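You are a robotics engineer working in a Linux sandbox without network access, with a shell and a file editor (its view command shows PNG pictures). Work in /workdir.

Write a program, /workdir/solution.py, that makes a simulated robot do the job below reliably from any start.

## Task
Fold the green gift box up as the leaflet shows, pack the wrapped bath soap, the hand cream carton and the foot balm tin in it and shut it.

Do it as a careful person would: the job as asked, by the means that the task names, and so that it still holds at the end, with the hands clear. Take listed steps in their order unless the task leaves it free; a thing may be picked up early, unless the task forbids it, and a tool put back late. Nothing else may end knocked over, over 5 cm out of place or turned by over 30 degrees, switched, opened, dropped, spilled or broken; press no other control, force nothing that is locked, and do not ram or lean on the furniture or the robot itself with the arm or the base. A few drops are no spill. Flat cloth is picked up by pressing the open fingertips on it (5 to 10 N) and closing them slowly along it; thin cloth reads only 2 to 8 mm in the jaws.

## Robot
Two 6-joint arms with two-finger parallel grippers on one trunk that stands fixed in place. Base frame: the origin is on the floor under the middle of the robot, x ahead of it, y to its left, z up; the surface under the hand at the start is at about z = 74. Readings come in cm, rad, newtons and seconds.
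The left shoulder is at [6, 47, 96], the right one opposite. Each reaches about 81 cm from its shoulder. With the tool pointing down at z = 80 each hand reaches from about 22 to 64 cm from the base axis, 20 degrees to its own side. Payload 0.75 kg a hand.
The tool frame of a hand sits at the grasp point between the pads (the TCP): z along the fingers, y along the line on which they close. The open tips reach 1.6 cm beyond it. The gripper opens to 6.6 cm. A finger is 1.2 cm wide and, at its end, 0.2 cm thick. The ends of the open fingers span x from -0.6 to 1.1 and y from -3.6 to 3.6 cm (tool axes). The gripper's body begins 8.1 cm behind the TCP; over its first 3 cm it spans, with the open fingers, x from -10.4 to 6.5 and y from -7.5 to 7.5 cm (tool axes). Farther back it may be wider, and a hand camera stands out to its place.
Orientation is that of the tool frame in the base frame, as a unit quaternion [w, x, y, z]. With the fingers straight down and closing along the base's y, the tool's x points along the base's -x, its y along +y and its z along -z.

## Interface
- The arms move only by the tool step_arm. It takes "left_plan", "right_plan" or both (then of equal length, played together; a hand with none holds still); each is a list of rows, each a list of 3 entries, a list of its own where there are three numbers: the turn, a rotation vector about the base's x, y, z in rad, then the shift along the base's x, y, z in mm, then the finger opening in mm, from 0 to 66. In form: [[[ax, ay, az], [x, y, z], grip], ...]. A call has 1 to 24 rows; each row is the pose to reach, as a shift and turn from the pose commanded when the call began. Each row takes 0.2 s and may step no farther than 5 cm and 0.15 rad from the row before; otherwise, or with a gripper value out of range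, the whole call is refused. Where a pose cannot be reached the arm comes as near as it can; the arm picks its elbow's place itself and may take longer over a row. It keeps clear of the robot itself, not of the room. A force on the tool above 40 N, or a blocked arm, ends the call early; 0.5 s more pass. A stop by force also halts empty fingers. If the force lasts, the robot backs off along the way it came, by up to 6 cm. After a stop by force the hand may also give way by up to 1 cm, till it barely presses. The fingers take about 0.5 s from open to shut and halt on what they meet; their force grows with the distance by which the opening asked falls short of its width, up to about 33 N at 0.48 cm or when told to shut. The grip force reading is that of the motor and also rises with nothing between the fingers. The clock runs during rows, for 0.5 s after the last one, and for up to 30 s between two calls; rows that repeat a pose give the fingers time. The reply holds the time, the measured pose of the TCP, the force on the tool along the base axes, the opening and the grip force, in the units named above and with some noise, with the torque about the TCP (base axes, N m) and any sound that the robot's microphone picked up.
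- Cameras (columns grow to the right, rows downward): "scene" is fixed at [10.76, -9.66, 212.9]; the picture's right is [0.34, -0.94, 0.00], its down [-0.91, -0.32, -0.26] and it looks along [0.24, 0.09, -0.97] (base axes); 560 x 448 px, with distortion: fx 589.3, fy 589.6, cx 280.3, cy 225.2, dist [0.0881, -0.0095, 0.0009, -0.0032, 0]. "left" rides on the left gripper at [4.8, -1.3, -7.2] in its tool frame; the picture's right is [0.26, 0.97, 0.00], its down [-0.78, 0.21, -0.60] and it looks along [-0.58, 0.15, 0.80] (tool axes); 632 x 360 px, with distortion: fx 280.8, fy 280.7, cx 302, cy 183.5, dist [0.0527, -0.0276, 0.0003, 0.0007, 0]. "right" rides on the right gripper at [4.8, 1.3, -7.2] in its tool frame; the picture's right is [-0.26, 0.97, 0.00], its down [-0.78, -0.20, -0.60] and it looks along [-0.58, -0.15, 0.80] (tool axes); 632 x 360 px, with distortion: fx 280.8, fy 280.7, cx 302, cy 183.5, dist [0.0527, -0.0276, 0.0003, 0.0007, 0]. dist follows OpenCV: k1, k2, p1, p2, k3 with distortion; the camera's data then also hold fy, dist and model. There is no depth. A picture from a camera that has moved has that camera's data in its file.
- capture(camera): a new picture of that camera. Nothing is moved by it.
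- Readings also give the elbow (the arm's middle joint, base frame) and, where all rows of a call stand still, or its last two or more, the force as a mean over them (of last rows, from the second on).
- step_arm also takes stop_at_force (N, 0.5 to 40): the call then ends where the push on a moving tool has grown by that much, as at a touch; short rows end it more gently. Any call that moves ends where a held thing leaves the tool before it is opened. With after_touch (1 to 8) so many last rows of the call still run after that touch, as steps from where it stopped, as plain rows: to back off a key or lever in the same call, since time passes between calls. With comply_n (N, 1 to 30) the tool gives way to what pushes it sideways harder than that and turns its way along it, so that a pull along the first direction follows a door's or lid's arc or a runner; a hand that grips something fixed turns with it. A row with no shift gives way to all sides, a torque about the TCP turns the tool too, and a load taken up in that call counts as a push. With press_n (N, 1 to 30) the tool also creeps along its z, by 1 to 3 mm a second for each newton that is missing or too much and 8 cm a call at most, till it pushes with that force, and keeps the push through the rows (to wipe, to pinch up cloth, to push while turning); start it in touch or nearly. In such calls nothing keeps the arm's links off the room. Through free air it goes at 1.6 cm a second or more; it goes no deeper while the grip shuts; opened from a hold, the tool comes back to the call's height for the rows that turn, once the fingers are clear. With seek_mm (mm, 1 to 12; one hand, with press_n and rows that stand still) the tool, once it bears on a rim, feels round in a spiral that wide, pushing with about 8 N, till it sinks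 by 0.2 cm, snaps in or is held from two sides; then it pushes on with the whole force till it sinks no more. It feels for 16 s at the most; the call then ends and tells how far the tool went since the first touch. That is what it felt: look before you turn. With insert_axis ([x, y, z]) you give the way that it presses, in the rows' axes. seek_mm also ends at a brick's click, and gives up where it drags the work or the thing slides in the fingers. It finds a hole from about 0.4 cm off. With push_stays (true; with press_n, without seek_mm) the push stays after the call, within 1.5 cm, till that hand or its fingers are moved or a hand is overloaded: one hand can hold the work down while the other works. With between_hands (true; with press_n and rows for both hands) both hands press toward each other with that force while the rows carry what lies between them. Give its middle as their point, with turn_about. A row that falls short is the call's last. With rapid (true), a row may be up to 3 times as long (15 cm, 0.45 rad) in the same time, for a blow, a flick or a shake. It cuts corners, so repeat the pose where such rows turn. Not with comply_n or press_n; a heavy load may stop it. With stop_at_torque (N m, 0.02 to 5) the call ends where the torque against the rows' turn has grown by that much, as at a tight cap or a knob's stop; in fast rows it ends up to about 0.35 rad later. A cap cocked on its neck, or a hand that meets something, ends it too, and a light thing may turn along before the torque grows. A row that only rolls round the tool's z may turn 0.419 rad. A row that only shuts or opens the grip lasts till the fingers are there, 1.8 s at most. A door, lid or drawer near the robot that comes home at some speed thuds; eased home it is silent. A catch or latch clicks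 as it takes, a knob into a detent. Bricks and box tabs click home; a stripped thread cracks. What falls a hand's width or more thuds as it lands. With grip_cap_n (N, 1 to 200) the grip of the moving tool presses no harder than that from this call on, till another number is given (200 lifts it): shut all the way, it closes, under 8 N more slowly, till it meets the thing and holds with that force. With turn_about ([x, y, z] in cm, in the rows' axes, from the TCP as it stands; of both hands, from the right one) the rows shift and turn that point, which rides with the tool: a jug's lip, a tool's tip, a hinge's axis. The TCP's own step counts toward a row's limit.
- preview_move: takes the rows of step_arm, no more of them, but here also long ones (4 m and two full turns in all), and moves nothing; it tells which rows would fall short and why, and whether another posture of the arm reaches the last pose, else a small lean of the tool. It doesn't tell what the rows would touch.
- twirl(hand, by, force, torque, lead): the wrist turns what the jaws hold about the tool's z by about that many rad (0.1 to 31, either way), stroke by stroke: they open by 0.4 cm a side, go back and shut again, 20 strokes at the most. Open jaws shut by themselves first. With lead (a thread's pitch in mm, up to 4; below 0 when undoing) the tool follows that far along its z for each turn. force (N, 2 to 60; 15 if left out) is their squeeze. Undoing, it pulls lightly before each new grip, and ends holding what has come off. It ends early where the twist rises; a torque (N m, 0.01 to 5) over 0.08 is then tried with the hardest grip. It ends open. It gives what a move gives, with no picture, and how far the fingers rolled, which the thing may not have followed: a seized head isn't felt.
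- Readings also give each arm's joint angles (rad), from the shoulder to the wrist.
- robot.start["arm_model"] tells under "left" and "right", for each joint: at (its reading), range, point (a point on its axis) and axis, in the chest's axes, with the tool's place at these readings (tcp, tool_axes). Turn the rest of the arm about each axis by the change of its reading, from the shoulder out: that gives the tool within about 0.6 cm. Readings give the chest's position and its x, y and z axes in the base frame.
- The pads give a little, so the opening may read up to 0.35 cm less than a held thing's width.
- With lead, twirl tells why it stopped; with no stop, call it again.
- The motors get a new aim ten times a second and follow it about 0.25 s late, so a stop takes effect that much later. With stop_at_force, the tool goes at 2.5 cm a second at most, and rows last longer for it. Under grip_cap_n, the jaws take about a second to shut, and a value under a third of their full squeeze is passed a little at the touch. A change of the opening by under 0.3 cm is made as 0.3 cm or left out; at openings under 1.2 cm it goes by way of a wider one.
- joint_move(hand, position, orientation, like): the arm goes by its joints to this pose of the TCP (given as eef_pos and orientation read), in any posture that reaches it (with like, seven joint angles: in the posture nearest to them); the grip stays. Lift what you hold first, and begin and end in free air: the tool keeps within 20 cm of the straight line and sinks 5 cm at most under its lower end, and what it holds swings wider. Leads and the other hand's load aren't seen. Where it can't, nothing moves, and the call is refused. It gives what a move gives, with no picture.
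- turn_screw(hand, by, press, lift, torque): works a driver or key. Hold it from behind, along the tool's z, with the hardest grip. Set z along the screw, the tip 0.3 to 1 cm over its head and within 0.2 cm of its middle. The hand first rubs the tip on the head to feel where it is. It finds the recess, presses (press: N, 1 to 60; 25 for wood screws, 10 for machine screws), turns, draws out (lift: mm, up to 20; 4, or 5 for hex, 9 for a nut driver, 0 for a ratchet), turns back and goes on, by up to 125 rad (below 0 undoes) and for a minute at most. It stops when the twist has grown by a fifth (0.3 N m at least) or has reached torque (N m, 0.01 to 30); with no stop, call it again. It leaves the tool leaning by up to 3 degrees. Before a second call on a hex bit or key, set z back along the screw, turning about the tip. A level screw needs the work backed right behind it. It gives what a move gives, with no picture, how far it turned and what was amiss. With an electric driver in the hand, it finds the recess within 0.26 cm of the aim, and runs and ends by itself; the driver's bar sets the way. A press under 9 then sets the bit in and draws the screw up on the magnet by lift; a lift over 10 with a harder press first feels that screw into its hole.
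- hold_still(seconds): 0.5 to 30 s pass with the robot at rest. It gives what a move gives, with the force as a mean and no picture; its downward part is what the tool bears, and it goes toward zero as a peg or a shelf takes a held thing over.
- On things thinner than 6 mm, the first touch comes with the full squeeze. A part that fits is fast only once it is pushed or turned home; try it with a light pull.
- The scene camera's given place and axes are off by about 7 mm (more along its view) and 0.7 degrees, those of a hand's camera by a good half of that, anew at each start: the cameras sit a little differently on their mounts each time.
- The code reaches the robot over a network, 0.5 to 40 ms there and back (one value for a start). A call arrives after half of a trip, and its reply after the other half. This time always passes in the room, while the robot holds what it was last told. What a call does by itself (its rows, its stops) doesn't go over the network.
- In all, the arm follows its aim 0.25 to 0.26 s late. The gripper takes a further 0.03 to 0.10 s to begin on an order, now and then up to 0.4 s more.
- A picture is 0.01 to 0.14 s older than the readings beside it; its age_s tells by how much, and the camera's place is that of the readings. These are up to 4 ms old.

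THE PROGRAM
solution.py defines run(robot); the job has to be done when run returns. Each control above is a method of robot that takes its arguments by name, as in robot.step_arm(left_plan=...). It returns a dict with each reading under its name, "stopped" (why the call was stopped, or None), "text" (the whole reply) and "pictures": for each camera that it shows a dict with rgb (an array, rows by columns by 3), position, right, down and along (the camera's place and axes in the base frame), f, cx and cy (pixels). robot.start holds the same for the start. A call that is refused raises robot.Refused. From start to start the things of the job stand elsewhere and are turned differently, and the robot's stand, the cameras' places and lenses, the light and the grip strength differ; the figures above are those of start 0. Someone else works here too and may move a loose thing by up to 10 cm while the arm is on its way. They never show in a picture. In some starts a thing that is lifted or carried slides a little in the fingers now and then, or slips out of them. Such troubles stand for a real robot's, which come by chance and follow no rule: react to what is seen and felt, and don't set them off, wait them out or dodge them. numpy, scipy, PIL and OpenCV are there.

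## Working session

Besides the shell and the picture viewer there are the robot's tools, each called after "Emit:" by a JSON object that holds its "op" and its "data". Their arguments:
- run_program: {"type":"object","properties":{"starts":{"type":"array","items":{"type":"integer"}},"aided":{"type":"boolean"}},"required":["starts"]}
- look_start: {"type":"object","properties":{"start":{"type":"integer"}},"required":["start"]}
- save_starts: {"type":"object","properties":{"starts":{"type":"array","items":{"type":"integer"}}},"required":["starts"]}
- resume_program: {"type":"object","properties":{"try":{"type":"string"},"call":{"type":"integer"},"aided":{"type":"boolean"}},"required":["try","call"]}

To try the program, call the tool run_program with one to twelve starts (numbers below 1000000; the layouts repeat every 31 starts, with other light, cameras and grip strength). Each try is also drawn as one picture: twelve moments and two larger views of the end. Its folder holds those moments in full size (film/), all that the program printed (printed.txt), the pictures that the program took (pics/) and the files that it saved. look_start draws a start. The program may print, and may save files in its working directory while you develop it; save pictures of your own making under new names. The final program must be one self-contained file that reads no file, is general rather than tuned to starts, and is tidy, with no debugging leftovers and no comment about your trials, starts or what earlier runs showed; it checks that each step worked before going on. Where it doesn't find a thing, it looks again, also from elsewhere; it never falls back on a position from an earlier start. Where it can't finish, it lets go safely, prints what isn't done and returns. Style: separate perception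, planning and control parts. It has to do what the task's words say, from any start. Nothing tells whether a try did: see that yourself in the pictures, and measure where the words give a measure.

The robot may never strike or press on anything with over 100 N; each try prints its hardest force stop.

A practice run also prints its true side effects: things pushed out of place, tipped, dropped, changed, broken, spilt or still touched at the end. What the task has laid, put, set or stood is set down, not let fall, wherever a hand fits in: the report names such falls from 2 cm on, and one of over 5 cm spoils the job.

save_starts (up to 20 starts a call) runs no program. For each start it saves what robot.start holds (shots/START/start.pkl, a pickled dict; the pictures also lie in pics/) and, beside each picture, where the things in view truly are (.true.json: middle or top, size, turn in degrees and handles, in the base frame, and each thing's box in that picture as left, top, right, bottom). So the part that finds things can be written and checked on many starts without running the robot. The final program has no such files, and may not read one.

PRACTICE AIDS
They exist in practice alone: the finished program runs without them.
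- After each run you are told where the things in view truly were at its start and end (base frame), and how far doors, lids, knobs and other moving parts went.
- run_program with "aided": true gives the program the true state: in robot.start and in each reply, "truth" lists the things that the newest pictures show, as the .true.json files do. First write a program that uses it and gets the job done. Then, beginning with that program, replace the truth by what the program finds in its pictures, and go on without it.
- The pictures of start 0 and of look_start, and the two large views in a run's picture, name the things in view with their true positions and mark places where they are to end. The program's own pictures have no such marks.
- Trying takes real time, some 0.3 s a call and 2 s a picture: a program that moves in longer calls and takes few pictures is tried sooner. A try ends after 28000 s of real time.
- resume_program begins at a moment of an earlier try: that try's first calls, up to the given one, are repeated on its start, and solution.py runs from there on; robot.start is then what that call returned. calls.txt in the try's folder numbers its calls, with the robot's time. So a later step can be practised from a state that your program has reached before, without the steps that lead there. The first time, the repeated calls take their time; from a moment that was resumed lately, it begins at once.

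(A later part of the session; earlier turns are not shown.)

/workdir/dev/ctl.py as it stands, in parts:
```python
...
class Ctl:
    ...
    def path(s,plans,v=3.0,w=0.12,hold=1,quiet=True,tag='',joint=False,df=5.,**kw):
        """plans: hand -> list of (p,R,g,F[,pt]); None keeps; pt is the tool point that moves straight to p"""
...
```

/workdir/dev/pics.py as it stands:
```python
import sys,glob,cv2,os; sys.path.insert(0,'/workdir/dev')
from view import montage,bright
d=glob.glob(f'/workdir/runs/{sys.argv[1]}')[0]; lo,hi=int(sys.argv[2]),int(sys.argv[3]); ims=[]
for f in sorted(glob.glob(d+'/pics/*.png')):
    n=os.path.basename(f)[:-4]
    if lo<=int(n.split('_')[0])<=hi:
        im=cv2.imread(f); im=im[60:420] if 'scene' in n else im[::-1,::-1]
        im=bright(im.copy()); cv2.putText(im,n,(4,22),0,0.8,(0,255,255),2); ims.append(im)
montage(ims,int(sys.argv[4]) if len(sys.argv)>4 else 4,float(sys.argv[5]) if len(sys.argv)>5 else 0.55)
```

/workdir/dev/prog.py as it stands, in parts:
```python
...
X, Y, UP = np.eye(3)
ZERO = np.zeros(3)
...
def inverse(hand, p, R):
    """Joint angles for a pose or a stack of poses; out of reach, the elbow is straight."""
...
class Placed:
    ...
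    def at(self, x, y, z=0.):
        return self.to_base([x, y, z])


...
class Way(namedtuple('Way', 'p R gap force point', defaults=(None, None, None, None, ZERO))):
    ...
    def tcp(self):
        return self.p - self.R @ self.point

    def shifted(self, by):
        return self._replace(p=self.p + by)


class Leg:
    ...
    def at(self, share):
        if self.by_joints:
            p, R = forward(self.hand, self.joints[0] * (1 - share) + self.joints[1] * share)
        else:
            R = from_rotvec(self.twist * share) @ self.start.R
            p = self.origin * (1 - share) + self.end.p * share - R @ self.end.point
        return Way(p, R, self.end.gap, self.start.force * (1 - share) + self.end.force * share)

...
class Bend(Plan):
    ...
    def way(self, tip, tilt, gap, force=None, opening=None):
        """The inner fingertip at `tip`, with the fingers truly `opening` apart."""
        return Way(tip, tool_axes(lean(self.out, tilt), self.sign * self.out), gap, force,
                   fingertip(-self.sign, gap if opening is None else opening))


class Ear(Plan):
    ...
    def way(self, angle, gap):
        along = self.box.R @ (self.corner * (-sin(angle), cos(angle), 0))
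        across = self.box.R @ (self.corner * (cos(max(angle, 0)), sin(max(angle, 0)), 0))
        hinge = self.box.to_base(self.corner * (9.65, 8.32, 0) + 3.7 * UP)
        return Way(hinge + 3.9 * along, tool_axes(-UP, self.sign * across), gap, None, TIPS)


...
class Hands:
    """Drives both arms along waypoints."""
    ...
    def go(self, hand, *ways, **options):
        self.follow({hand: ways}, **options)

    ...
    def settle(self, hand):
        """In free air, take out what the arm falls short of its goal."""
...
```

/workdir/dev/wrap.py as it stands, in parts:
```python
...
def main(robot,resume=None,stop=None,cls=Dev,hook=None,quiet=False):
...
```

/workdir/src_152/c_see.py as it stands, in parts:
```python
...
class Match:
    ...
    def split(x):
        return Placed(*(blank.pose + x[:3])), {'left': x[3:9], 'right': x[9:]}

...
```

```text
truly, parts that move: green gift box left side turns from 90 (shut) to 0 (open) degrees: 0 at the start, 0 to 146 on the way, 89.6 at the end; green gift box left front ear turns from 90 (shut) to 0 (open) degrees: -0 at the start, -26.5 to 160.2 on the way, 89.6 at the end; green gift box front wall turns from 90 (shut) to 0 (open) degrees: -0 at the start, -0.1 to 90.6 on the way, 89.5 at the end; green gift box left back ear turns from 90 (shut) to 0 (open) degrees: 0 at the start, -26.5 to 161.7 on the way, 89.5 at the end; green gift box wall top turns from 90 (shut) to 0 (open) degrees: -0 at the start, -0.1 to 96.4 on the way, 86.9 at the end; green gift box inner wall turns from 90 (shut) to 0 (open) degrees: -0 at the start, -0.2 to 110.4 on the way, 92.3 at the end; green gift box back wall turns from 90 (shut) to 0 (open) degrees: -0 at the start, -0.9 to 90.6 on the way, 87.7 at the end; green gift box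 right side turns from 90 (shut) to 0 (open) degrees: 0 at the start, 0 to 144.2 on the way, 89.6 at the end
Trying again: a move was stopped: stopped in row 10 (left hand): the force on the tool passed its limit at 40 N (the readings are from after the stop); the commanded pose is now the measured one.
Trying again: a move was stopped: stopped in row 9 (left hand): the force on the tool passed its limit at 40 N (the readings are from after the stop); the commanded pose is now the measured one.
The box is folded, packed and shut.

start 453: the program ran to its end; ended at 1329 s after 753 calls; force stops 1, the hardest at 42 N; side effects: none; picture: runs/152_start453/film.png
truly, at the start (base frame, cm): green gift box middle [48.1, 10.4, 74.1], turned -2.0 degrees; wrapped bath soap middle [58.4, -23.0, 75.1], turned 72.0 degrees; green gift box inside top [48.1, 10.6, 74.3], turned -2.0 degrees; hand cream carton middle [45.9, -22.4, 75.1], turned 118.0 degrees; foot balm tin middle [69.4, -21.6, 75.1], turned 115.0 degrees; green gift box left side middle [35.8, 10.9, 74.1], turned to 0.0 degrees (shut 90.0, open 0.0); green gift box inner wall middle [47.4, -6.8, 74.1], turned to -0.0 degrees (shut 90.0, open 0.0); green gift box left back ear middle [36.3, 22.2, 74.1], turned to 0.0 degrees (shut 90.0, open 0.0); green gift box wall top middle [47.5, -3.9, 74.1], turned to -0.0 degrees (shut 90.0, open 0.0); green gift box left front ear middle [35.4, -0.3, 74.1], turned to -0.0 degrees (shut 90.0, open 0.0); green gift box back wall middle [48.6, 21.7, 74.1], turned to -0.0 degrees (shut 90.0, open 0.0); green gift box front wall middle [47.6, -0.9, 74.1], turned to -0.0 degrees (shut 90.0, open 0.0); green gift box left lid wing middle [37.8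, 33.3, 74.1], turned to 0.0 degrees (shut 90.0, open 0.0); green gift box right front ear middle [59.9, -1.3, 74.1], turned to -0.0 degrees (shut 90.0, open 0.0); green gift box lid middle [49.0, 32.5, 74.1], turned to 0.0 degrees (shut 90.0, open 0.0); green gift box right side middle [60.4, 9.9, 74.1], turned to 0.0 degrees (shut 90.0, open 0.0)
truly, at the end (base frame, cm): green gift box middle [36.9, 1.4, 74.1], turned -8.0 degrees; wrapped bath soap middle [39.3, -0.7, 75.4], turned -97.0 degrees; foot balm tin middle [39.1, 5.8, 75.4], turned -178.0 degrees; green gift box back wall middle [38.1, 10.1, 76.8], turned to 87.6 degrees (shut 90.0, open 0.0); green gift box wall top middle [35.8, -6.9, 79.5], turned to 81.0 degrees (shut 90.0, open 0.0); green gift box front wall middle [35.7, -7.2, 76.8], turned to 89.5 degrees (shut 90.0, open 0.0); green gift box right front ear middle [42.4, -7.8, 76.8], turned to 89.6 degrees (shut 90.0, open 0.0); green gift box inner wall middle [35.8, -6.5, 76.9], turned to 98.2 degrees (shut 90.0, open 0.0); green gift box right back ear middle [44.7, 8.7, 76.8], turned to 89.5 degrees (shut 90.0, open 0.0); green gift box lid flap middle [35.9, -6.0, 77.0], turned to 86.7 degrees (shut 90.0, open 0.0)
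truly, parts that move: green gift box left side turns from 90 (shut) to 0 (open) degrees: 0 at the start, 0 to 144 on the way, 89.6 at the end; green gift box inner wall turns from 90 (shut) to 0 (open) degrees: -0 at the start, -0 to 110.4 on the way, 98.2 at the end; green gift box left back ear turns from 90 (shut) to 0 (open) degrees: 0 at the start, -22.1 to 159.3 on the way, 89.5 at the end; green gift box wall top turns from 90 (shut) to 0 (open) degrees: -0 at the start, -0.1 to 97.7 on the way, 81 at the end; green gift box left front ear turns from 90 (shut) to 0 (open) degrees: -0 at the start, -22.1 to 162.5 on the way, 89.6 at the end; green gift box back wall turns from 90 (shut) to 0 (open) degrees: -0 at the start, -1.4 to 90.5 on the way, 87.6 at the end; green gift box front wall turns from 90 (shut) to 0 (open) degrees: -0 at the start, -0.2 to 90.8 on the way, 89.5 at the end; green gift box left lid wing turns from 90 (shut) to 0 (open) degrees: 0 at the start, -0.3 to 162.1 on the way, 90.9 at the end
Trying again: a move was stopped: stopped in row 6 (left hand): the force on the tool passed its limit at 42 N (the readings are from after the stop); the commanded pose is now the measured one.
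The box is folded, packed and shut.

start 454: the program ran to its end; ended at 1341 s after 709 calls; force stops 0; side effects: none; picture: runs/152_start454/film.png
truly, at the start (base frame, cm): green gift box middle [46.3, 14.1, 74.1], turned -8.0 degrees; wrapped bath soap middle [63.6, -14.8, 75.1], turned -74.0 degrees; green gift box inside top [46.4, 14.2, 74.3], turned -8.0 degrees; hand cream carton middle [49.0, -29.8, 75.1], turned -16.0 degrees; foot balm tin middle [28.9, -11.9, 75.1], turned 117.0 degrees; green gift box left side middle [34.1, 15.8, 74.1], turned to 0.0 degrees (shut 90.0, open 0.0); green gift box left front ear middle [32.6, 4.6, 74.1], turned to -0.0 degrees (shut 90.0, open 0.0); green gift box front wall middle [44.8, 2.8, 74.1], turned to -0.0 degrees (shut 90.0, open 0.0); green gift box left back ear middle [35.7, 26.9, 74.1], turned to 0.0 degrees (shut 90.0, open 0.0); green gift box wall top middle [44.4, -0.1, 74.1], turned to -0.0 degrees (shut 90.0, open 0.0); green gift box inner wall middle [44.0, -3.0, 74.1], turned to -0.0 degrees (shut 90.0, open 0.0); green gift box back wall middle [47.9, 25.3, 74.1], turned to -0.0 degrees (shut 90.0, open 0.0); green gift box right side middle [58.5, 12.4, 74.1], turned to 0.0 degrees (shut 90.0, open 0.0); green gift box right front ear middle [57.0, 1.2, 74.1], turned to -0.0 degrees (shut 90.0, open 0.0); green gift box left lid wing middle [38.3, 37.9, 74.1], turned to 0.0 degrees (shut 90.0, open 0.0); green gift box lid middle [49.4, 36.0, 74.1], turned to 0.0 degrees (shut 90.0, open 0.0)
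truly, at the end (base frame, cm): green gift box middle [36.6, 0.3, 74.1], turned -6.0 degrees; wrapped bath soap middle [39.0, -2.2, 75.4], turned -96.0 degrees; green gift box inside top [36.6, 0.5, 74.3], turned -6.0 degrees; foot balm tin middle [39.0, 4.9, 75.4], turned 20.0 degrees; green gift box wall top middle [35.8, -8.0, 79.5], turned to 84.7 degrees (shut 90.0, open 0.0); green gift box back wall middle [37.5, 9.0, 76.8], turned to 88.2 degrees (shut 90.0, open 0.0); green gift box front wall middle [35.7, -8.3, 76.8], turned to 89.5 degrees (shut 90.0, open 0.0); green gift box inner wall middle [35.8, -7.6, 76.9], turned to 94.5 degrees (shut 90.0, open 0.0); green gift box right front ear middle [42.5, -8.7, 76.8], turned to 89.6 degrees (shut 90.0, open 0.0); green gift box lid flap middle [35.8, -7.1, 76.6], turned to 85.7 degrees (shut 90.0, open 0.0); green gift box right back ear middle [44.2, 7.9, 76.8], turned to 89.5 degrees (shut 90.0, open 0.0)
truly, parts that move: green gift box left side turns from 90 (shut) to 0 (open) degrees: 0 at the start, 0 to 149.4 on the way, 89.6 at the end; green gift box left front ear turns from 90 (shut) to 0 (open) degrees: -0 at the start, -35.6 to 161.2 on the way, 89.6 at the end; green gift box front wall turns from 90 (shut) to 0 (open) degrees: -0 at the start, -0.1 to 90.5 on the way, 89.5 at the end; green gift box left back ear turns from 90 (shut) to 0 (open) degrees: 0 at the start, -35.6 to 161.1 on the way, 88.8 at the end; green gift box wall top turns from 90 (shut) to 0 (open) degrees: -0 at the start, -0.1 to 85.1 on the way, 84.7 at the end; green gift box inner wall turns from 90 (shut) to 0 (open) degrees: -0 at the start, -0.1 to 117.7 on the way, 94.5 at the end; green gift box back wall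 turns from 90 (shut) to 0 (open) degrees: -0 at the start, -1.5 to 90.6 on the way, 88.2 at the end; green gift box right side turns from 90 (shut) to 0 (open) degrees: 0 at the start, -0.2 to 147.1 on the way, 89.6 at the end
The box is folded, packed and shut.

start 472: the program ran to its end; ended at 1386 s after 806 calls; force stops 1, the hardest at 40 N; side effects: none; picture: runs/152_start472/film.png
truly, at the start (base frame, cm): green gift box middle [27.5, 19.8, 74.1], turned 26.0 degrees; wrapped bath soap middle [26.1, -13.7, 75.1], turned 9.0 degrees; green gift box inside top [27.4, 19.9, 74.3], turned 26.0 degrees; hand cream carton middle [33.0, -6.3, 75.1], turned -1.0 degrees; foot balm tin middle [45.3, -5.0, 75.1], turned -60.0 degrees; green gift box right front ear middle [43.4, 15.0, 74.1], turned to -0.0 degrees (shut 90.0, open 0.0); green gift box right side middle [38.6, 25.1, 74.1], turned to 0.0 degrees (shut 90.0, open 0.0); green gift box front wall middle [32.4, 9.6, 74.1], turned to -0.0 degrees (shut 90.0, open 0.0); green gift box wall top middle [33.7, 6.9, 74.1], turned to -0.0 degrees (shut 90.0, open 0.0); green gift box inner wall middle [34.9, 4.2, 74.1], turned to -0.0 degrees (shut 90.0, open 0.0); leaflet middle [60.9, 27.7, 87.3], turned -86.0 degrees; green gift box right back ear middle [33.7, 35.3, 74.1], turned to 0.0 degrees (shut 90.0, open 0.0); green gift box back wall middle [22.6, 30.0, 74.1], turned to -0.0 degrees (shut 90.0, open 0.0); green gift box left front ear middle [21.3, 4.3, 74.1], turned to -0.0 degrees (shut 90.0, open 0.0); green gift box right lid wing middle [27.9, 44.9, 74.1], turned to 0.0 degrees (shut 90.0, open 0.0); green gift box lid middle [17.9, 39.7, 74.1], turned to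 0.0 degrees (shut 90.0, open 0.0)
truly, at the end (base frame, cm): green gift box middle [41.3, -0.7, 74.1], turned 21.0 degrees; wrapped bath soap middle [44.2, -2.1, 75.4], turned 111.0 degrees; foot balm tin middle [41.3, 4.2, 75.4], turned -11.0 degrees; leaflet middle [60.9, 27.7, 87.3], turned -86.0 degrees; green gift box wall top middle [44.2, -8.5, 79.5], turned to 86.8 degrees (shut 90.0, open 0.0); green gift box right back ear middle [44.6, 9.5, 76.8], turned to 89.5 degrees (shut 90.0, open 0.0); green gift box back wall middle [38.2, 7.5, 76.8], turned to 87.7 degrees (shut 90.0, open 0.0); green gift box front wall middle [44.3, -8.9, 76.8], turned to 89.5 degrees (shut 90.0, open 0.0); green gift box inner wall middle [44.1, -8.2, 76.9], turned to 92.4 degrees (shut 90.0, open 0.0); green gift box lid flap middle [43.9, -7.8, 76.6], turned to 85.2 degrees (shut 90.0, open 0.0); green gift box left side middle [32.2, -4.1, 76.8], turned to 89.7 degrees (shut 90.0, open 0.0)
truly, parts that move: green gift box right front ear turns from 90 (shut) to 0 (open) degrees: -0 at the start, -24 to 159 on the way, 89.6 at the end; green gift box right side turns from 90 (shut) to 0 (open) degrees: 0 at the start, 0 to 144.4 on the way, 89.7 at the end; green gift box front wall turns from 90 (shut) to 0 (open) degrees: -0 at the start, -0.1 to 90.5 on the way, 89.5 at the end; green gift box wall top turns from 90 (shut) to 0 (open) degrees: -0 at the start, -0.1 to 87.3 on the way, 86.8 at the end; green gift box inner wall turns from 90 (shut) to 0 (open) degrees: -0 at the start, -0 to 117.3 on the way, 92.4 at the end; green gift box right back ear turns from 90 (shut) to 0 (open) degrees: 0 at the start, -24 to 157.5 on the way, 89.5 at the end; green gift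 box back wall turns from 90 (shut) to 0 (open) degrees: -0 at the start, -2.2 to 90.6 on the way, 87.7 at the end; green gift box left front ear turns from 90 (shut) to 0 (open) degrees: -0 at the start, -12 to 157 on the way, 89.6 at the end
Trying again: a move was stopped: stopped in row 16 (right hand): the force on the tool passed its limit at 40 N (the readings are from after the stop); the commanded pose is now the measured one.
The box is folded, packed and shut.
```

```bash
cd /workdir; cat runs/152_start447/calls.txt | awk '{printf "%s:%s:%s ", $1,$2,substr($4,1,4)}'; echo; ls runs/152_start447/pics | grep png | tr '\n' ' '; python3 dev/pics.py 152_start447 0 62 5 0.45; sed -n 1,100p src/b_model.py
```

```text
1:1.9:capt 2:4.6:step 3:6.7:step 4:6.8:capt 5:9.3:step 6:9.3:capt 7:13.3:step 8:13.3:capt 9:17.8:step 10:17.9:capt 11:22.4:step 12:22.4:capt 13:25.4:step 14:25.4:capt 15:27.3:step 16:30.5:step 17:30.5:capt 18:33.0:step 19:33.1:capt 20:37.0:step 21:37.0:capt 22:39.6:step 23:39.6:capt 24:43.7:step 25:43.8:capt 26:46.5:step 27:46.5:capt 28:49.1:step 29:49.1:capt 30:51.1:step 31:51.1:capt 32:51.3:capt 33:60.9:capt 34:61.0:capt 35:61.1:capt 36:64.8:step 37:64.8:capt 38:64.8:capt 39:68.2:step 40:69.3:step 41:71.0:step 42:72.1:step 43:73.0:step 44:74.3:step 45:78.3:step 46:78.3:capt 47:81.4:step 48:81.4:capt 49:81.5:capt 50:84.2:capt 51:88.6:step 52:88.7:capt 53:88.7:capt 54:91.9:step 55:93.0:step 56:93.9:step 57:95.4:step 58:96.5:step 59:97.5:step 60:98.8:step 61:102.7:step 62:102.8:capt 63:107.3:step 64:107.3:capt 65:107.3:capt 66:109.3:capt 67:113.4:step 68:117.3:step 69:117.3:capt 70:117.4:capt 71:120.2:step 72:121.3:step 73:122.2:step 74:123.2:step 75:124.1:step 76:125.6:step 77:126.7:step 78:127.7:step 79:129.0:step 80:132.9:step 81:132.9:capt 82:136.2:step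 83:136.2:capt 84:136.3:capt 85:138.9:capt 86:143.3:step 87:143.4:capt 88:143.4:capt 89:146.5:step 90:147.6:step 91:148.5:step 92:149.5:step 93:150.4:step 94:151.9:step 95:153.0:step 96:154.0:step 97:155.3:step 98:159.2:step 99:159.2:capt 100:163.8:step 101:163.9:capt 102:163.9:capt 103:165.8:capt 104:169.8:step 105:173.7:step 106:173.8:capt 107:173.8:capt 108:176.3:step 109:177.4:step 110:178.3:step 111:179.3:step 112:180.2:step 113:181.5:step 114:185.4:step 115:185.5:capt 116:190.3:step 117:190.3:capt 118:190.3:capt 119:192.4:capt 120:196.4:step 121:200.3:step 122:200.4:capt 123:200.4:capt 124:203.2:step 125:204.3:step 126:205.2:step 127:206.2:step 128:207.1:step 129:208.6:step 
000_left.png 000_right.png 000_scene.png 001_scene.png 004_left.png 007_left.png 009_left.png 012_left.png 014_left.png 017_left.png 021_right.png 023_right.png 026_right.png 028_right.png 031_right.png 033_right.png 036_right.png 038_scene.png 039_scene.png 040_right.png 042_scene.png 043_scene.png 045_scene.png 046_left.png 056_scene.png 058_scene.png 059_left.png 060_scene.png 062_scene.png 063_left.png 074_scene.png 076_scene.png 077_right.png 078_scene.png 082_scene.png 083_left.png 096_scene.png 098_scene.png 099_left.png 100_scene.png 102_scene.png 103_left.png 115_scene.png 117_scene.png 118_right.png 119_scene.png 122_scene.png 123_left.png 132_scene.png 134_scene.png 135_right.png 136_scene.png 139_scene.png 140_left.png # ---------------------------------------------------------------- models

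HANDS = ('left', 'right')
OTHER = {'left': 'right', 'right': 'left'}
MIRROR = {'left': -1, 'right': 1}
SHOULDER = {'left': np.array([6., 47., 96.]), 'right': np.array([6., -47., 96.])}
UPPER_ARM, ELBOW_OFFSET, FOREARM, HAND_LENGTH = np.hypot(30, 6), np.arctan2(6, 30), 30., 20.
JOINT_LOW = np.array([-3.054, -1.815, ELBOW_OFFSET + 0.15, -3.054, 0.15, -3.054])
JOINT_HIGH = np.array([3.054, 1.222, 3.107, 3.054, 2.155, 3.054])
SAG = np.radians([0, -1.5, -0.42, 0, -0.1, 0])
SAG_PER_NEWTON = np.radians([0, 0.12, 0, 0, 0, 0])
STAND_FRONT, STAND_TOP = 17.4, 88.


def forward(hand, q):
    """Place and axes of the tool at these joint angles."""
    m = MIRROR[hand]
    base = spin(UP, m * q[0])
    forearm = base @ spin(Y, q[1] + q[2])
    R = forearm @ spin(UP, m * q[3]) @ spin(Y, q[4]) @ spin(UP, m * q[5])
    elbow = SHOULDER[hand] + (base @ spin(Y, q[1] + ELBOW_OFFSET))[:, 2] * UPPER_ARM
    return elbow + forearm[:, 2] * FOREARM + R[:, 2] * HAND_LENGTH, R


def inverse(hand, p, R):
    """Joint angles for a pose or a stack of poses; out of reach, the elbow is straight."""
    m = MIRROR[hand]
    wrist = p - R[..., 2] * HAND_LENGTH - SHOULDER[hand]
    span = norm(wrist)
    base = np.arctan2(wrist[..., 1], wrist[..., 0])
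    tilt = np.arctan2(norm(wrist[..., :2]), wrist[..., 2])

    def corner(a, b):
        return np.arccos(np.clip((a * a + span * span - b * b) / (2 * a * span), -1, 1))

    upper, fore = tilt - corner(UPPER_ARM, FOREARM), tilt + corner(FOREARM, UPPER_ARM)
    M = np.swapaxes(spin(UP, base) @ spin(Y, fore), -1, -2) @ R
    return np.stack([m * base, upper - ELBOW_OFFSET, fore - upper + ELBOW_OFFSET,
                     m * np.arctan2(M[..., 1, 2], M[..., 0, 2]),
                     np.arccos(np.clip(M[..., 2, 2], -1, 1)),
                     m * np.arctan2(M[..., 2, 1], -M[..., 2, 0])], -1)


def jacobian(hand, q, point=ZERO):
    """How a point of the tool shifts, and the tool turns, with each joint."""
    p, R = forward(hand, q)
    moved = [forward(hand, q + step) for step in np.eye(6) * 1e-5]
    return np.array([np.r_[a - p + (B - R) @ point, (B @ R.T)[(2, 0, 1), (1, 2, 0)]] for a, B in moved]).T / 1e-5


def fingertip(side=0, gap=0):
    """The end of one finger's pad (side +1 or -1), or the point between both, in tool axes."""
    return np.array([0.33, side * gap / 20, 1.6])


TIPS = fingertip()


def hand_balls(hand, gap):
    """Balls (x, y, z, radius in tool axes) that cover a hand; the first six are its fingers."""
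    balls = [(x, side * (gap / 20 + y), z, r) for side in (-1, 1)
             for x, y, z, r in ((0.3, 0.3, 0.6, 0.9), (0, 0.9, -1.9, 1.7), (-0.2, 1.6, -5, 2.8))]
    balls += [(-0.2, y, -8.5, 2.4) for y in (-5.8, -2, 2, 5.8)]
    balls += [(-8.7, 0, -11.6, 3.5), (-4.5, 0, -12, 2), (4.9, 1.3 * MIRROR[hand], -8.2, 1.7),
              (-0.6, 0, -12, 3.6), (-0.6, 0, -16, 3.6), (0, 0, -20.5, 3.4)]
    return np.array(balls)


def arm_balls(hand, p, R, gap):
    """Middles and radii of balls that cover the hand and the forearm, for one pose or a stack."""
    balls, q = hand_balls(hand, gap), inverse(hand, p, R)
    middles = p[..., None, :] + balls[:, :3] @ np.swapaxes(R, -1, -2)
    forearm = (spin(UP, MIRROR[hand] * q[..., 0]) @ spin(Y, q[..., 1] + q[..., 2]))[..., 2]
    back = np.array([4.5, 9, 14, 20, 28])[:, None]
    middles = np.concatenate([middles, (p - R[..., 2] * HAND_LENGTH)[..., None, :]
                              - back * forearm[..., None, :]], -2)
    return middles, np.r_[balls[:, 3], [3.2] * len(back)]


CARD = 0.28
Panel = namedtuple('Panel', 'parent crease outward outline')


def cut_blank():
    """The panels of the flat blank, each with its crease and its anticlockwise outline."""
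    def band(x0, y0, x1, y1):
        return [(x0, y0), (x1, y1), (-x1, y1), (-x0, y0)]

    ear = [(10, 8.32), (14.75, 8.32), (14.75, 12.4), (13.75, 14.2), (10, 14.2)]
    wing = [(9.15, 14.5), (11, 15.3), (12, 16.6), (13.55, 19.5), (13.55, 28.1), (9.15, 29.7)]
    side = [(9.65, -8.32), (14.95, -8.32), (14.95, 8.32), (9.65, 8.32)]
    panels = {
        'floor': (None, (0, 0), (0, 0), band(9.65, -8.65, 9.65, 8.65)),
        'front wall': ('floor', (0, -8.65), (0, -1), band(9.65, -13.96, 9.65, -8.65)),
        'wall top': ('front wall', (0, -13.96), (0, -1), band(9.2, -14.63, 9.2, -13.96)),
        'inner wall': ('wall top', (0, -14.63), (0, -1), band(8.75, -19.7, 9.15, -14.63)),
        'back wall': ('floor', (0, 8.65), (0, 1), band(9.65, 8.65, 9.65, 13.96)),
        'lid': ('back wall', (0, 13.96), (0, 1), band(9.15, 13.96, 9.15, 30.28)),
        'lid flap': ('lid', (0, 30.28), (0, 1), band(8.6, 30.28, 7.35, 34.87))}
    for name, sx in (('left', -1), ('right', 1)):
```

View /workdir/tmp/v.png

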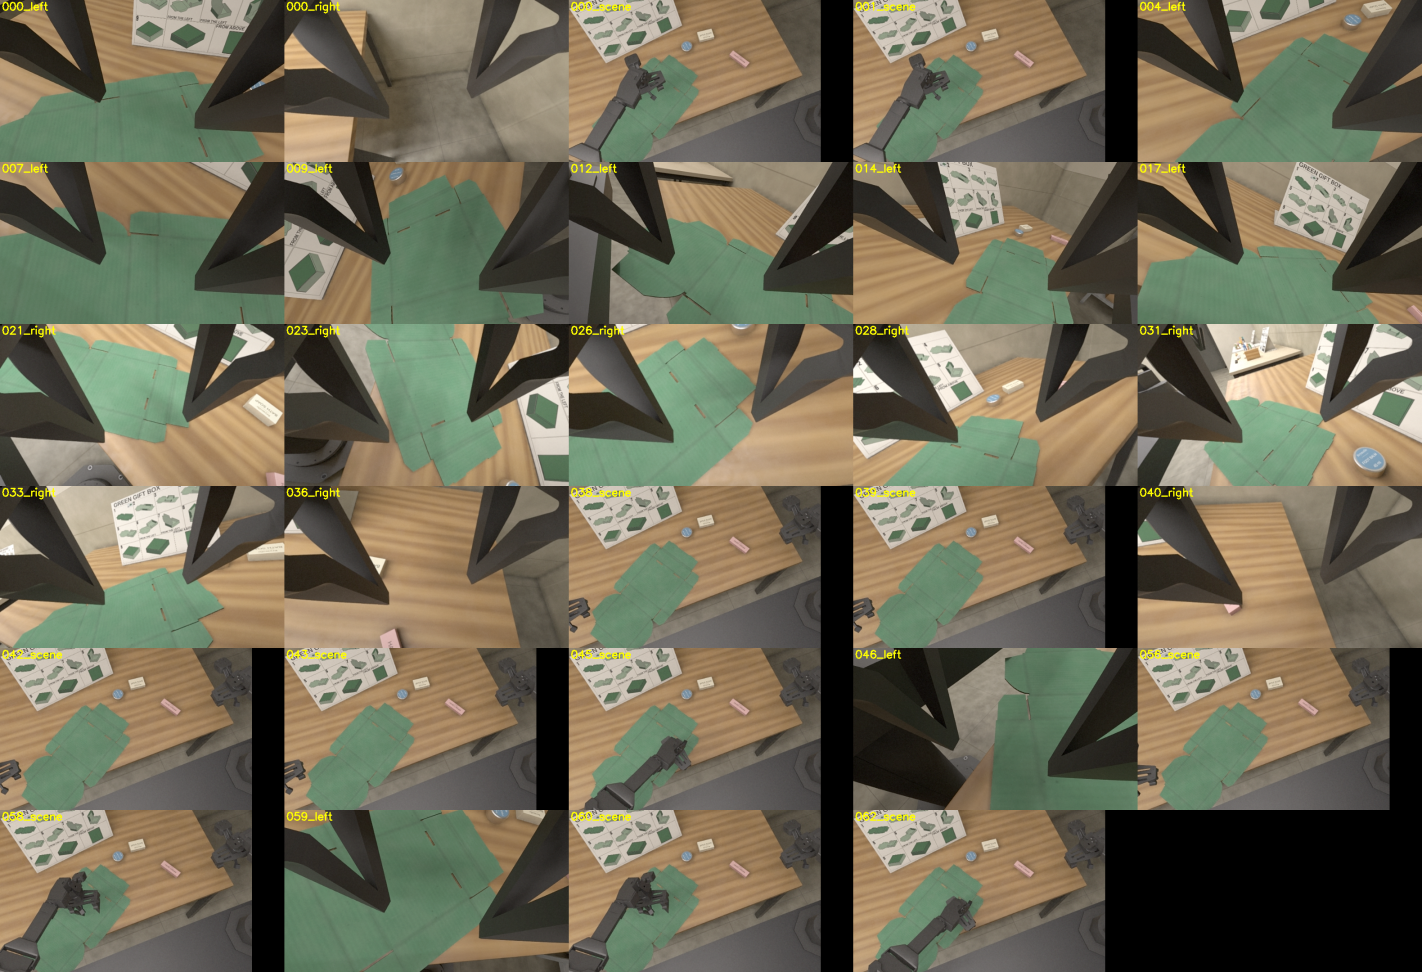

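```bash
cd /workdir && cat > solution.py <<'E'
import sys; sys.path.insert(0,'/workdir/dev')
from wrap import *
_t=Hands.touch
def touch(s,hand,way,**o):
    a=s[hand]; np.set_printoptions(precision=2)
    print('   touch aim',way.p,'q',inverse(hand,way.tcp(),way.R),'off',np.degrees(a.offsets),'trim',np.degrees(a.trim),'lag',np.degrees(a.lag))
    s.go(hand, way.shifted(1.2 * UP)._replace(force=ZERO), **o); print('     above',a.at(way.point),s.robot.last[hand+'_wrist_force'])
    s.settle(hand); print('     settled',a.at(way.point),s.robot.last[hand+'_wrist_force'],'lag',np.degrees(a.lag))
    s.go(hand, way, way._replace(force=-6 * UP), speed=0.6); print('     down',a.at(way.point),s.robot.last[hand+'_wrist_force'],a.q)
    np.set_printoptions(precision=1)
    return a.at(way.point)
Hands.touch=touch
prog.TRIES=2
def run(robot): main(robot,stop=3)
E
grep -n "^class Eyes" -A95 src/c_see.py
```

```text
426:class Eyes:
427-    """What is known of the cameras; turns their pictures into views."""
428-
429-    def __init__(self, pictures):
430-        self.scene = camera_pose(pictures['scene'])
431-        self.mounts, self.gains = dict(MOUNTS), dict.fromkeys(pictures, np.ones(3))
432-        for camera, picture in pictures.items():
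433-            self.balance(camera, [picture])
434-
435-    def balance(self, camera, pictures):
436-        gains = colour_gains(pictures)
437-        if gains is not None:
438-            self.gains[camera] = gains
439-
440-    def scene_view(self, picture):
441-        return View(picture, self.gains['scene'], *self.scene)
442-
443-    def hand_view(self, hand, picture, q, gap):
444-        (p, R), (position, axes) = forward(hand, q), self.mounts[hand]
445-        view = View(picture, self.gains[hand], p + R @ position, R @ axes, pivot=p, shrink=2)
446-        view.hide_fingers(R, gap)
447-        view.doubt = doubt(0.25, 0.5)
448-        return view
449-
450-    def calibrate(self, shots, scene, blank, leaflet):
451-        """From pictures of the flat blank, find the cameras' places; returns the blank and the joints' errors.
452-
453-        Each shot is a hand, its joint readings and its picture, taken with open fingers.
454-        """
455-        for hand in HANDS:
456-            pictures = [picture for taker, _, picture in shots if taker == hand]
457-            self.balance(hand, pictures)
458-            self.mounts[hand] = find_mount(hand, pictures, 66)
459-        offsets = dict.fromkeys(HANDS, np.zeros(6))
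460-        for _ in range(3):
461-            sightings = []
462-            for hand, q, picture in shots:
463-                view = self.hand_view(hand, picture, q + offsets[hand], 66)
464-                view.hide(leaflet)
465-                sighting = sight_tool(view, forward(hand, q + offsets[hand])[1], blank)
466-                sightings += [(hand, q, sighting)] if sighting else []
467-            blank, offsets = solve_offsets(sightings, blank)
468-        if min(sum(taker == hand for taker, *_ in sightings) for hand in HANDS) < 3:
469-            raise Setback('the hand cameras do not show the flat box clearly')
470-        scene.doubt = doubt(0.8, 0.7)
471-        align([Match(scene, scene.card_evidence(), blank, 40)], lambda x: blank, [], [], (6, 6, 3, 3, 2, 1, 1, 0.7))
472-        self.scene = scene.camera()
473-        return blank, offsets
474-
475-
```

Emit:
{"op": "run_program", "data": {"starts": [447], "aided": true}}

```text
start 447: the program ran to its end; ended at 65 s after 39 calls; force stops 0; side effects: none; picture: runs/153_start447/film.png
truly, at the start (base frame, cm): green gift box middle [43.3, 13.4, 74.1], turned 31.0 degrees; wrapped bath soap middle [64.1, -19.5, 75.1], turned 84.0 degrees; green gift box inside top [43.2, 13.5, 74.3], turned 31.0 degrees; hand cream carton middle [46.1, -29.9, 75.1], turned -151.0 degrees; foot balm tin middle [61.6, -8.4, 75.1], turned 7.0 degrees; green gift box back wall middle [37.5, 23.1, 74.1], turned to -0.0 degrees (shut 90.0, open 0.0); green gift box left side middle [32.7, 7.1, 74.1], turned to 0.0 degrees (shut 90.0, open 0.0); green gift box left back ear middle [26.9, 16.7, 74.1], turned to 0.0 degrees (shut 90.0, open 0.0); green gift box front wall middle [49.1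, 3.7, 74.1], turned to -0.0 degrees (shut 90.0, open 0.0); green gift box right side middle [53.8, 19.7, 74.1], turned to 0.0 degrees (shut 90.0, open 0.0); green gift box right back ear middle [48.0, 29.4, 74.1], turned to 0.0 degrees (shut 90.0, open 0.0); green gift box left front ear middle [38.5, -2.6, 74.1], turned to -0.0 degrees (shut 90.0, open 0.0); green gift box wall top middle [50.7, 1.1, 74.1], turned to -0.0 degrees (shut 90.0, open 0.0); green gift box lid middle [31.9, 32.4, 74.1], turned to 0.0 degrees (shut 90.0, open 0.0); green gift box left lid wing middle [22.1, 26.9, 74.1], turned to 0.0 degrees (shut 90.0, open 0.0); green gift box inner wall middle [52.2, -1.4, 74.1], turned to -0.0 degrees (shut 90.0, open 0.0)
truly, at the end (base frame, cm): green gift box middle [43.3, 13.4, 74.1], turned 31.0 degrees; wrapped bath soap middle [64.1, -19.5, 75.1], turned 84.0 degrees; green gift box inside top [43.2, 13.5, 74.3], turned 31.0 degrees; hand cream carton middle [46.1, -29.9, 75.1], turned -151.0 degrees; foot balm tin middle [61.6, -8.4, 75.1], turned 7.0 degrees; green gift box left side middle [32.7, 7.1, 74.1], turned to 0.0 degrees (shut 90.0, open 0.0); green gift box left back ear middle [26.9, 16.7, 74.1], turned to 0.0 degrees (shut 90.0, open 0.0); green gift box left front ear middle [38.5, -2.6, 74.1], turned to -0.0 degrees (shut 90.0, open 0.0); green gift box back wall middle [37.5, 23.1, 74.1], turned to -0.0 degrees (shut 90.0, open 0.0); green gift box front wall middle [49.1, 3.7, 74.1], turned to -0.0 degrees (shut 90.0, open 0.0); green gift box wall top middle [50.7, 1.1, 74.1], turned to -0.0 degrees (shut 90.0, open 0.0); green gift box inner wall middle [52.2, -1.4, 74.1], turned to -0.0 degrees (shut 90.0, open 0.0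); green gift box left lid wing middle [22.1, 26.9, 74.1], turned to 0.0 degrees (shut 90.0, open 0.0); green gift box right side middle [53.8, 19.7, 74.1], turned to 0.0 degrees (shut 90.0, open 0.0); green gift box lid middle [31.9, 32.4, 74.1], turned to 0.0 degrees (shut 90.0, open 0.0); green gift box right back ear middle [48.0, 29.4, 74.1], turned to 0.0 degrees (shut 90.0, open 0.0)
truly, parts that move: green gift box back wall turns from 90 (shut) to 0 (open) degrees: -0 at the start, -0 to -0 on the way, -0 at the end; green gift box left side turns from 90 (shut) to 0 (open) degrees: 0 at the start, 0 to 0 on the way, 0 at the end; green gift box left back ear turns from 90 (shut) to 0 (open) degrees: 0 at the start, 0 to 0 on the way, 0 at the end; green gift box front wall turns from 90 (shut) to 0 (open) degrees: -0 at the start, -0 to -0 on the way, -0 at the end; green gift box right side turns from 90 (shut) to 0 (open) degrees: 0 at the start, 0 to 0 on the way, 0 at the end; green gift box right back ear turns from 90 (shut) to 0 (open) degrees: 0 at the start, 0 to 0 on the way, 0 at the end; green gift box left front ear turns from 90 (shut) to 0 (open) degrees: -0 at the start, -0 to -0 on the way, -0 at the end; green gift box wall top turns from 90 (shut) to 0 (open) degrees: -0 at the start, -0 to -0 on the way, -0 at the end
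== 0 #0 find the box [0s] 
== 1 #0 measure the box and the goods [1s] 
  #1 calibrate  [42.4 13.5 30.9] e[-0.9  0.1 -0.1]  w0.001
  #31 calibrate  [42.4 13.6 30.7] e[-0.9  0.2 -0.2]  w0.000
  #33 goods soap[ 63.5 -19.3  84. ]e[-0.6  0.2  0. ] z75.1 t0 tin[ 60.7  -8.2 159.1]e[-0.9  0.2 -0. ] z75.1 t0 carton[ 45.4 -29.6  28.9]e[-0.7  0.3 -0.1] z75.1 t0
  offsets [ 0.  -1.6  3.3 -3.5 -3.9 17. ] [ 2.2  0.1 -0.4 -3.5 -0.6 -0.3] leaflet [69.5 11.   7.5] box e [-0.6  0.2 -0.1]
== 2 #34 raise the first side [35s] 
  #35 goods soap[ 63.5 -19.3  82.9]e[-0.6  0.2 -1.1] z75.1 t0 tin[60.7 -8.2 68.8]e[-0.9  0.2  0. ] z75.1 t0 carton[ 45.4 -29.6  28.6]e[-0.7  0.3 -0.4] z75.1 t0
  plan Bend ('left side', 'left', 1, 0) 4.0 
  #38 approach l [42.7 13.7 30.8] e[-0.6  0.3 -0.2] ls=3/0 lbe=7/0 lfe=9/-0 trim[-1.  -0.7 -0.4]2.2 w0.011
   touch aim [35.1   9.13 74.28] q [ 1.    0.71  1.56 -0.06  0.88 -3.13] off [ 0.02 -1.63  3.27 -3.55 -3.85 17.04] trim [ 0.88 -0.1   1.12  1.83 -1.93 -1.39] lag [0. 0. 0. 0. 0. 0.]
  stroke 140
Trying again: the left hand cannot reach [32.   7.7 79.3].
FAILED Setback('the left hand cannot reach [31.9  7.6 81.6]')
travel err [0.3  0.54 0.57] [ 0.06 -0.13 -0.16]
#39 [41s]
```

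```bash
cd /workdir && cp tmp/solution_152.py solution.py; python3 - <<'E'
import glob,re,numpy as np
np.set_printoptions(precision=1,suppress=True,linewidth=200)
D={}
for f in sorted(glob.glob('runs/*/log.txt')+glob.glob('runs/*/printed.txt')):
    if int(f.split('/')[1][:3])<100: continue
    for l in open(f):
        m=re.match(r'\s+offsets \[(.*?)\] \[(.*?)\]',l)
        if m: D[f.split('/')[1].split('start')[1]]=[np.array(g.split(),float) for g in m.groups()]
A=np.array(list(D.values())); print(len(A)); B=A.reshape(-1,6)
print('sd',B.std(0),'max',np.abs(B).max(0)); print(np.sort(np.abs(B[:,5]))[-15:]); print(np.sort(np.abs(B[:,3]))[-15:])
E
sed -n '/^def find_mount/,/^class Leaflet\|^def find_leaflet/p' src/c_see.py | head -90; grep -n "inverse(" src/*.py | cut -c1-170
```

```text
52
sd [1.  0.6 1.1 2.3 1.4 2.7] max [ 2.4  4.1  7.8  5.   5.3 17. ]
[ 3.7  3.8  3.9  4.   4.   4.1  4.1  4.3  4.4  4.5  4.5  4.5  5.4  5.7 17. ]
[3.5 3.5 3.6 3.7 3.7 3.7 4.3 4.4 4.4 4.4 4.4 4.9 5.  5.  5. ]
def find_mount(hand, pictures, gap):
    """How a hand camera really sits, from the edges of the fingers in its pictures."""
    inner, inner_root = np.array([-0.14, -0.05, 1.61]), np.array([-1.38, 0.29, -1.9])
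    outer, outer_root = np.array([0.81, 0.23, 1.61]), np.array([1.44, 1.45, -1.4])
    edges = [(inner, inner_root, np.linspace(0.06, 0.95, 10)), (outer, outer_root, np.linspace(0.06, 0.8, 10)),
             (inner, np.array([0.81, -0.04, 1.61]), np.linspace(0.25, 0.75, 4))]
    middle = (inner + inner_root + outer + outer_root) / 4
    spots, ahead, within = np.moveaxis(np.array([
        (np.array([a + (b - a) * t, a + (b - a) * (t + 0.01), middle]) + Y * gap / 20) * (1, side, 1)
        for side in (1, -1) for a, b, shares in edges for t in shares]), 1, 0)
    views = [View(picture, np.ones(3), *MOUNTS[hand]) for picture in pictures]
    lights, view, sigma = [gaussian_filter(v.light / 3, 0.6) for v in views], views[0], doubt(0.35, 0.23)
    for reach in (28, 20, 10, 5, 3, 3):
        pixels = view.project(spots)
        normals = (view.project(ahead) - pixels)[:, ::-1] * (1, -1)
        normals *= (np.sign(((pixels - view.project(within)) * normals).sum(1)) / norm(normals))[:, None]
        steps = np.arange(-reach, reach + 0.01, 0.5)
        lines = pixels[:, None] + steps[:, None] * normals[:, None]
        found = []
        for light in lights:
            level = map_coordinates(light, [lines[..., 1], lines[..., 0]], order=1, mode='nearest')
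            rise = level[:, 2:] - level[:, :-2]
            peak = (rise / (level[:, 1:-1] + 20)).argmax(1)[:, None]
            weight = np.maximum(rise, 0) ** 2 * (np.abs(np.arange(rise.shape[1]) - peak) < 4) + 1e-9
            found.append((weight @ steps[1:-1] / weight.sum(1), np.take_along_axis(rise, peak, 1)[:, 0] > 4))

        def misfit(error):
            shift = ((view.project(spots, error) - pixels) * normals).sum(1)
            return np.concatenate([(shift - edge) * clear * 2 for edge, clear in found] + [error / sigma])

        view.error = least_squares(misfit, view.error, loss='soft_l1', f_scale=2, x_scale=sigma).x
    return view.camera()


def sight_tool(view, R, blank):
    """The tool's pose in the flat blank's axes as one picture gives it, with a weight matrix."""
    view.doubt = doubt(1.5, 5)
    match = Match(view, view.card_evidence(), blank, 80)
    _, information = align([match], lambda x: blank, [], [], (14, 14, 10, 10, 6, 6, 3, 3, 2, 1, 1, 0.7))
    if wrong_share([match], blank) > 0.03:
        return None
    spread = np.linalg.inv(information) + np.diag(doubt(0.12, 0.25) ** 2)
    return (blank.to_local(view.pivot + view.error[:3]), blank.R.T @ from_rotvec(view.error[3:]) @ R,
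            np.linalg.cholesky(np.linalg.inv(spread)).T)


def solve_offsets(sightings, blank):
    """The joints' zero errors and the blank's pose that agree best with all sightings."""
    sigma = np.r_[1.5, 1.5, 1., np.tile(np.radians([4, 2.3, 2.3, 6, 3, 6]), 2)]

    def split(x):
        return Placed(*(blank.pose + x[:3])), {'left': x[3:9], 'right': x[9:]}

    def misfit(x):
        place, offsets = split(x)
        errors = [x / sigma]
        for hand, q, (p_seen, R_seen, weight) in sightings:
            p, R = forward(hand, q + offsets[hand])
            errors.append(weight @ np.r_[p - place.to_base(p_seen), to_rotvec(R @ (place.R @ R_seen).T)])
        return np.concatenate(errors)

    place, offsets = split(least_squares(misfit, np.zeros(15), loss='soft_l1', f_scale=1.5, x_scale=sigma).x)
    return blank.moved(place.pose), offsets


def blobs(mask, closing):
    """The outlines of a mask's patches, the largest first."""
    mask = cv2.morphologyEx(mask.astype(np.uint8), cv2.MORPH_CLOSE, np.ones((closing, closing), np.uint8))
    return sorted(cv2.findContours(mask, cv2.RETR_EXTERNAL, cv2.CHAIN_APPROX_NONE)[0], key=cv2.contourArea)[::-1]


def filled(view, outline):
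    return cv2.fillConvexPoly(np.zeros(view.light.shape, np.float32), cv2.convexHull(outline), 1)


class Tabletop:
    """The part of the table that has been seen, as a convex outline; a hand's camera counts where it looks steeply."""

    def __init__(self, scene, *hand_views):
        patches = []
        for view in (scene, *hand_views):
            top = binary_opening((view.wood() | (view.green > 0.08)) & (view.free > 0), np.ones((5, 5)))
            for outline in blobs(top, 3):
                if cv2.contourArea(outline) > 2500:
                    spots = view.on_level(np.argwhere(view.wood() & top & (filled(view, outline) > 0))[:, ::-1])
                    steep = norm((spots - view.position) * FLAT) < 1.7 * (view.position[2] - TABLE)
                    patches.append(spots if view is scene else spots[steep])
        spots = np.vstack([patch[:, :2] for patch in patches if len(patch) and np.median(patch[:, 0]) > 20])
        self.outline = cv2.convexHull(spots.astype(np.float32))[:, 0].astype(float)

src/b_model.py:25:def inverse(hand, p, R):
src/b_model.py:71:    balls, q = hand_balls(hand, gap), inverse(hand, p, R)
src/d_plan.py:28:        self.joints = [inverse(hand, w.tcp(), w.R) for w in (start, self.end)]
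src/d_plan.py:337:        q = inverse(hand, p, R) - self.offsets[hand] + SAG + push * SAG_PER_NEWTON
src/d_plan.py:353:        least = np.min([least, lifted[..., 0].min(-1) - STAND_FRONT + 1, wrist_ease(inverse(plan.hand, p, R))], axis=0)
src/e_control.py:25:        self.q = inverse(self.hand, np.array(reading[f'{self.hand}_eef_pos']), R)
src/e_control.py:30:        self.q = inverse(self.hand, position + axes @ self.from_camera[0], axes @ self.from_camera[1])
src/e_control.py:44:        q = inverse(self.hand, self.goal.p, self.goal.R) + offsets + trim - self.offsets - self.trim
src/e_control.py:56:        q = inverse(self.hand, way.p, way.R)
src/e_control.py:177:            short = inverse(hand, arm.goal.p, arm.goal.R) - arm.offsets - arm.trim - arm.q
```

```bash
cd /workdir && sed -n '/^class Room/,/def stations/p' src/d_plan.py; sed -n '/    def route/,/^def lookouts/p' src/d_plan.py | head -70
```

```text
class Room:
    """What is known to stand on the table, and the choices that follow from it."""
    ENOUGH, PLENTY = 0.8, 2.5

    def __init__(self):
        self.table = self.leaflet = self.box = None
        self.goods, self.offsets, self.cramped = {}, dict.fromkeys(HANDS, np.zeros(6)), []

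    def ease(self, hand, p, R, gap, push=8):
        """How many cm poses keep from the robot's body, the leaflet and, pressing down, the joints' ends."""
        q = inverse(hand, p, R) - self.offsets[hand] + SAG + push * SAG_PER_NEWTON
        joints = 25 * np.minimum(q - JOINT_LOW, JOINT_HIGH - q).min(-1)
        stretch = (UPPER_ARM + FOREARM) * (np.cos(0.075) - np.cos((q[..., 2] - ELBOW_OFFSET) / 2))
        middles, radii = arm_balls(hand, p, R, gap)
        free = np.minimum(np.maximum(middles[..., 0] - STAND_FRONT, middles[..., 2] - STAND_TOP),
                          self.leaflet.distance(middles)) - radii
        return np.min([joints, 1.5 * stretch, free.min(-1), norm((p - SHOULDER[hand]) * FLAT) - 17], axis=0)

    def rate(self, plan, poses=None):
        """A plan's least ease; with poses, that of a plan made at the origin, at each of them."""
        p, R, gap = stacked(plan.keys)
        tips, lifted = np.array([key.p for key in plan.keys]), plan.lifted
        if poses is not None:
            (p, tips, lifted), R = (placed(x, poses) for x in (p, tips, lifted)), turn(UP, poses[:, 2])[:, None] @ R
        support = np.where(tips[..., 2] < TABLE + 1, self.table.inside(tips) + 0.5, np.inf)
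        least = np.minimum(self.ease(plan.hand, p, R, gap, plan.PUSH), support).min(-1)
        least = np.min([least, lifted[..., 0].min(-1) - STAND_FRONT + 1, wrist_ease(inverse(plan.hand, p, R))], axis=0)
        return np.minimum(least, plan.trust * np.minimum(least, 2 * self.PLENTY))

    def best(self, plans, beside=None):
        """The easiest plan, if any will do; `beside` is a plan of the other hand to keep off."""
        def score(plan):
            room = min(self.rate(plan), self.PLENTY)
            if beside and room > 0:
                room = min(room, apart(plan.balls(), beside.balls()).min() - 2)
            return room + plan.liking if room > 0 else -np.inf

        plan = max(plans, key=score, default=None)
        return plan if plan and score(plan) > -np.inf else None

    def rate_work(self, work, poses):
        """For each pose of the box, the ease of a piece of work: a list of plans' kinds."""
        rating = np.full(len(poses), self.PLENTY)
        for kind, *given in work:
            best = np.full(len(poses), -9.)
            for plan in kind.options(Box(), *given):
                unsure = (best < rating) & (rating > -1)
                if unsure.any():
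                    best[unsure] = np.maximum(best[unsure], self.rate(plan, poses[unsure]))
            rating = np.minimum(rating, best)
        return rating

    def footing(self, poses):
        """How well the box would lie on the table, and clear of the leaflet and, unless flat, the stand."""
        stand = STAND_FRONT if max(self.box.angles['left side'], self.box.angles['right side']) > 30 else 0
        cloud = placed(Box(angles=self.box.angles).cloud()[::2], poses)
        middle = placed(np.array([(x, y, TABLE) for x in (-6, 6) for y in (-8, 22)]), poses)
        return np.min([self.leaflet.distance(cloud).min(1), cloud[..., 0].min(1) - stand,
                       self.table.inside(middle).min(1)], axis=0)

    def roomy(self, poses):
        """Whether poses of the box are away from those in which it was found cramped."""
        return np.all([norm(poses - pose) > 4 for pose in self.cramped] + [np.ones(poses.shape[:-1])], axis=0)

    def stations(self, works, may_turn):
    def route(self, hand, start, end, other, load=None):
        """Waypoints, joined in the joints, that keep clear of all that is known, and by how much.

        `other` are the other arm's balls and `load` the points of a held good in tool axes.
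        """
        cloud, gap = self.cloud(), max(start.gap, end.gap)

        def clearance(ways):
            p, R, _ = stacked(ways)
            middles, radii = arm_balls(hand, p, R, gap)
            free = [self.ease(hand, p, R, gap) + 1, clear_of((middles, radii), cloud),
                    apart((middles, radii), other) - 1.5, (middles[..., 2] - radii).min(-1) - TABLE]
            if load is not None:
                free.append(clear_of((p[:, None] + load @ np.swapaxes(R, 1, 2), GOOD_HEIGHT / 2), cloud))
            return np.min(free, axis=0)

        def raised(way, z, pulled=0.):
            inward = (np.array([33., way.tcp()[1], 0]) - way.tcp()) * FLAT * pulled
            return Way(way.tcp() + UP * max(z - way.tcp()[2], 0) + inward, way.R, gap)

        wanted = np.minimum(clearance([start, end._replace(gap=gap)]) - 0.4, 1.5)
        best = (-np.inf, None)
        for z, pulled in ((0, 0), (86, 0), (91, 0), (97, 0), (91, 0.6), (97, 1), (104, 0.6)):
            vias = [raised(start, z, pulled), raised(end, z, pulled)] if z else []
            ways = [start, *vias, raised(end, 0)]
            samples = [Leg(hand, a, b._replace(force=ZERO), True).at(share)
                       for a, b in zip([start] + [w._replace(force=ZERO) for w in ways[1:]], ways[1:])
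                       for share in np.linspace(0, 1, 12)]
            near = [norm(stacked(samples)[0] - way.tcp()) for way in (start, end)]
            needed = np.min([want + 0.15 * np.maximum(d - 2, 0) for want, d in zip(wanted, near)], axis=0)
            spare = (clearance(samples) - np.minimum(needed, 1.5)).min()
            best = max(best, (spare, vias + [end]), key=lambda pair: pair[0])
            if spare >= 0:
                break
        return best[1], best[0]


def lookouts(room, hand, target):
```

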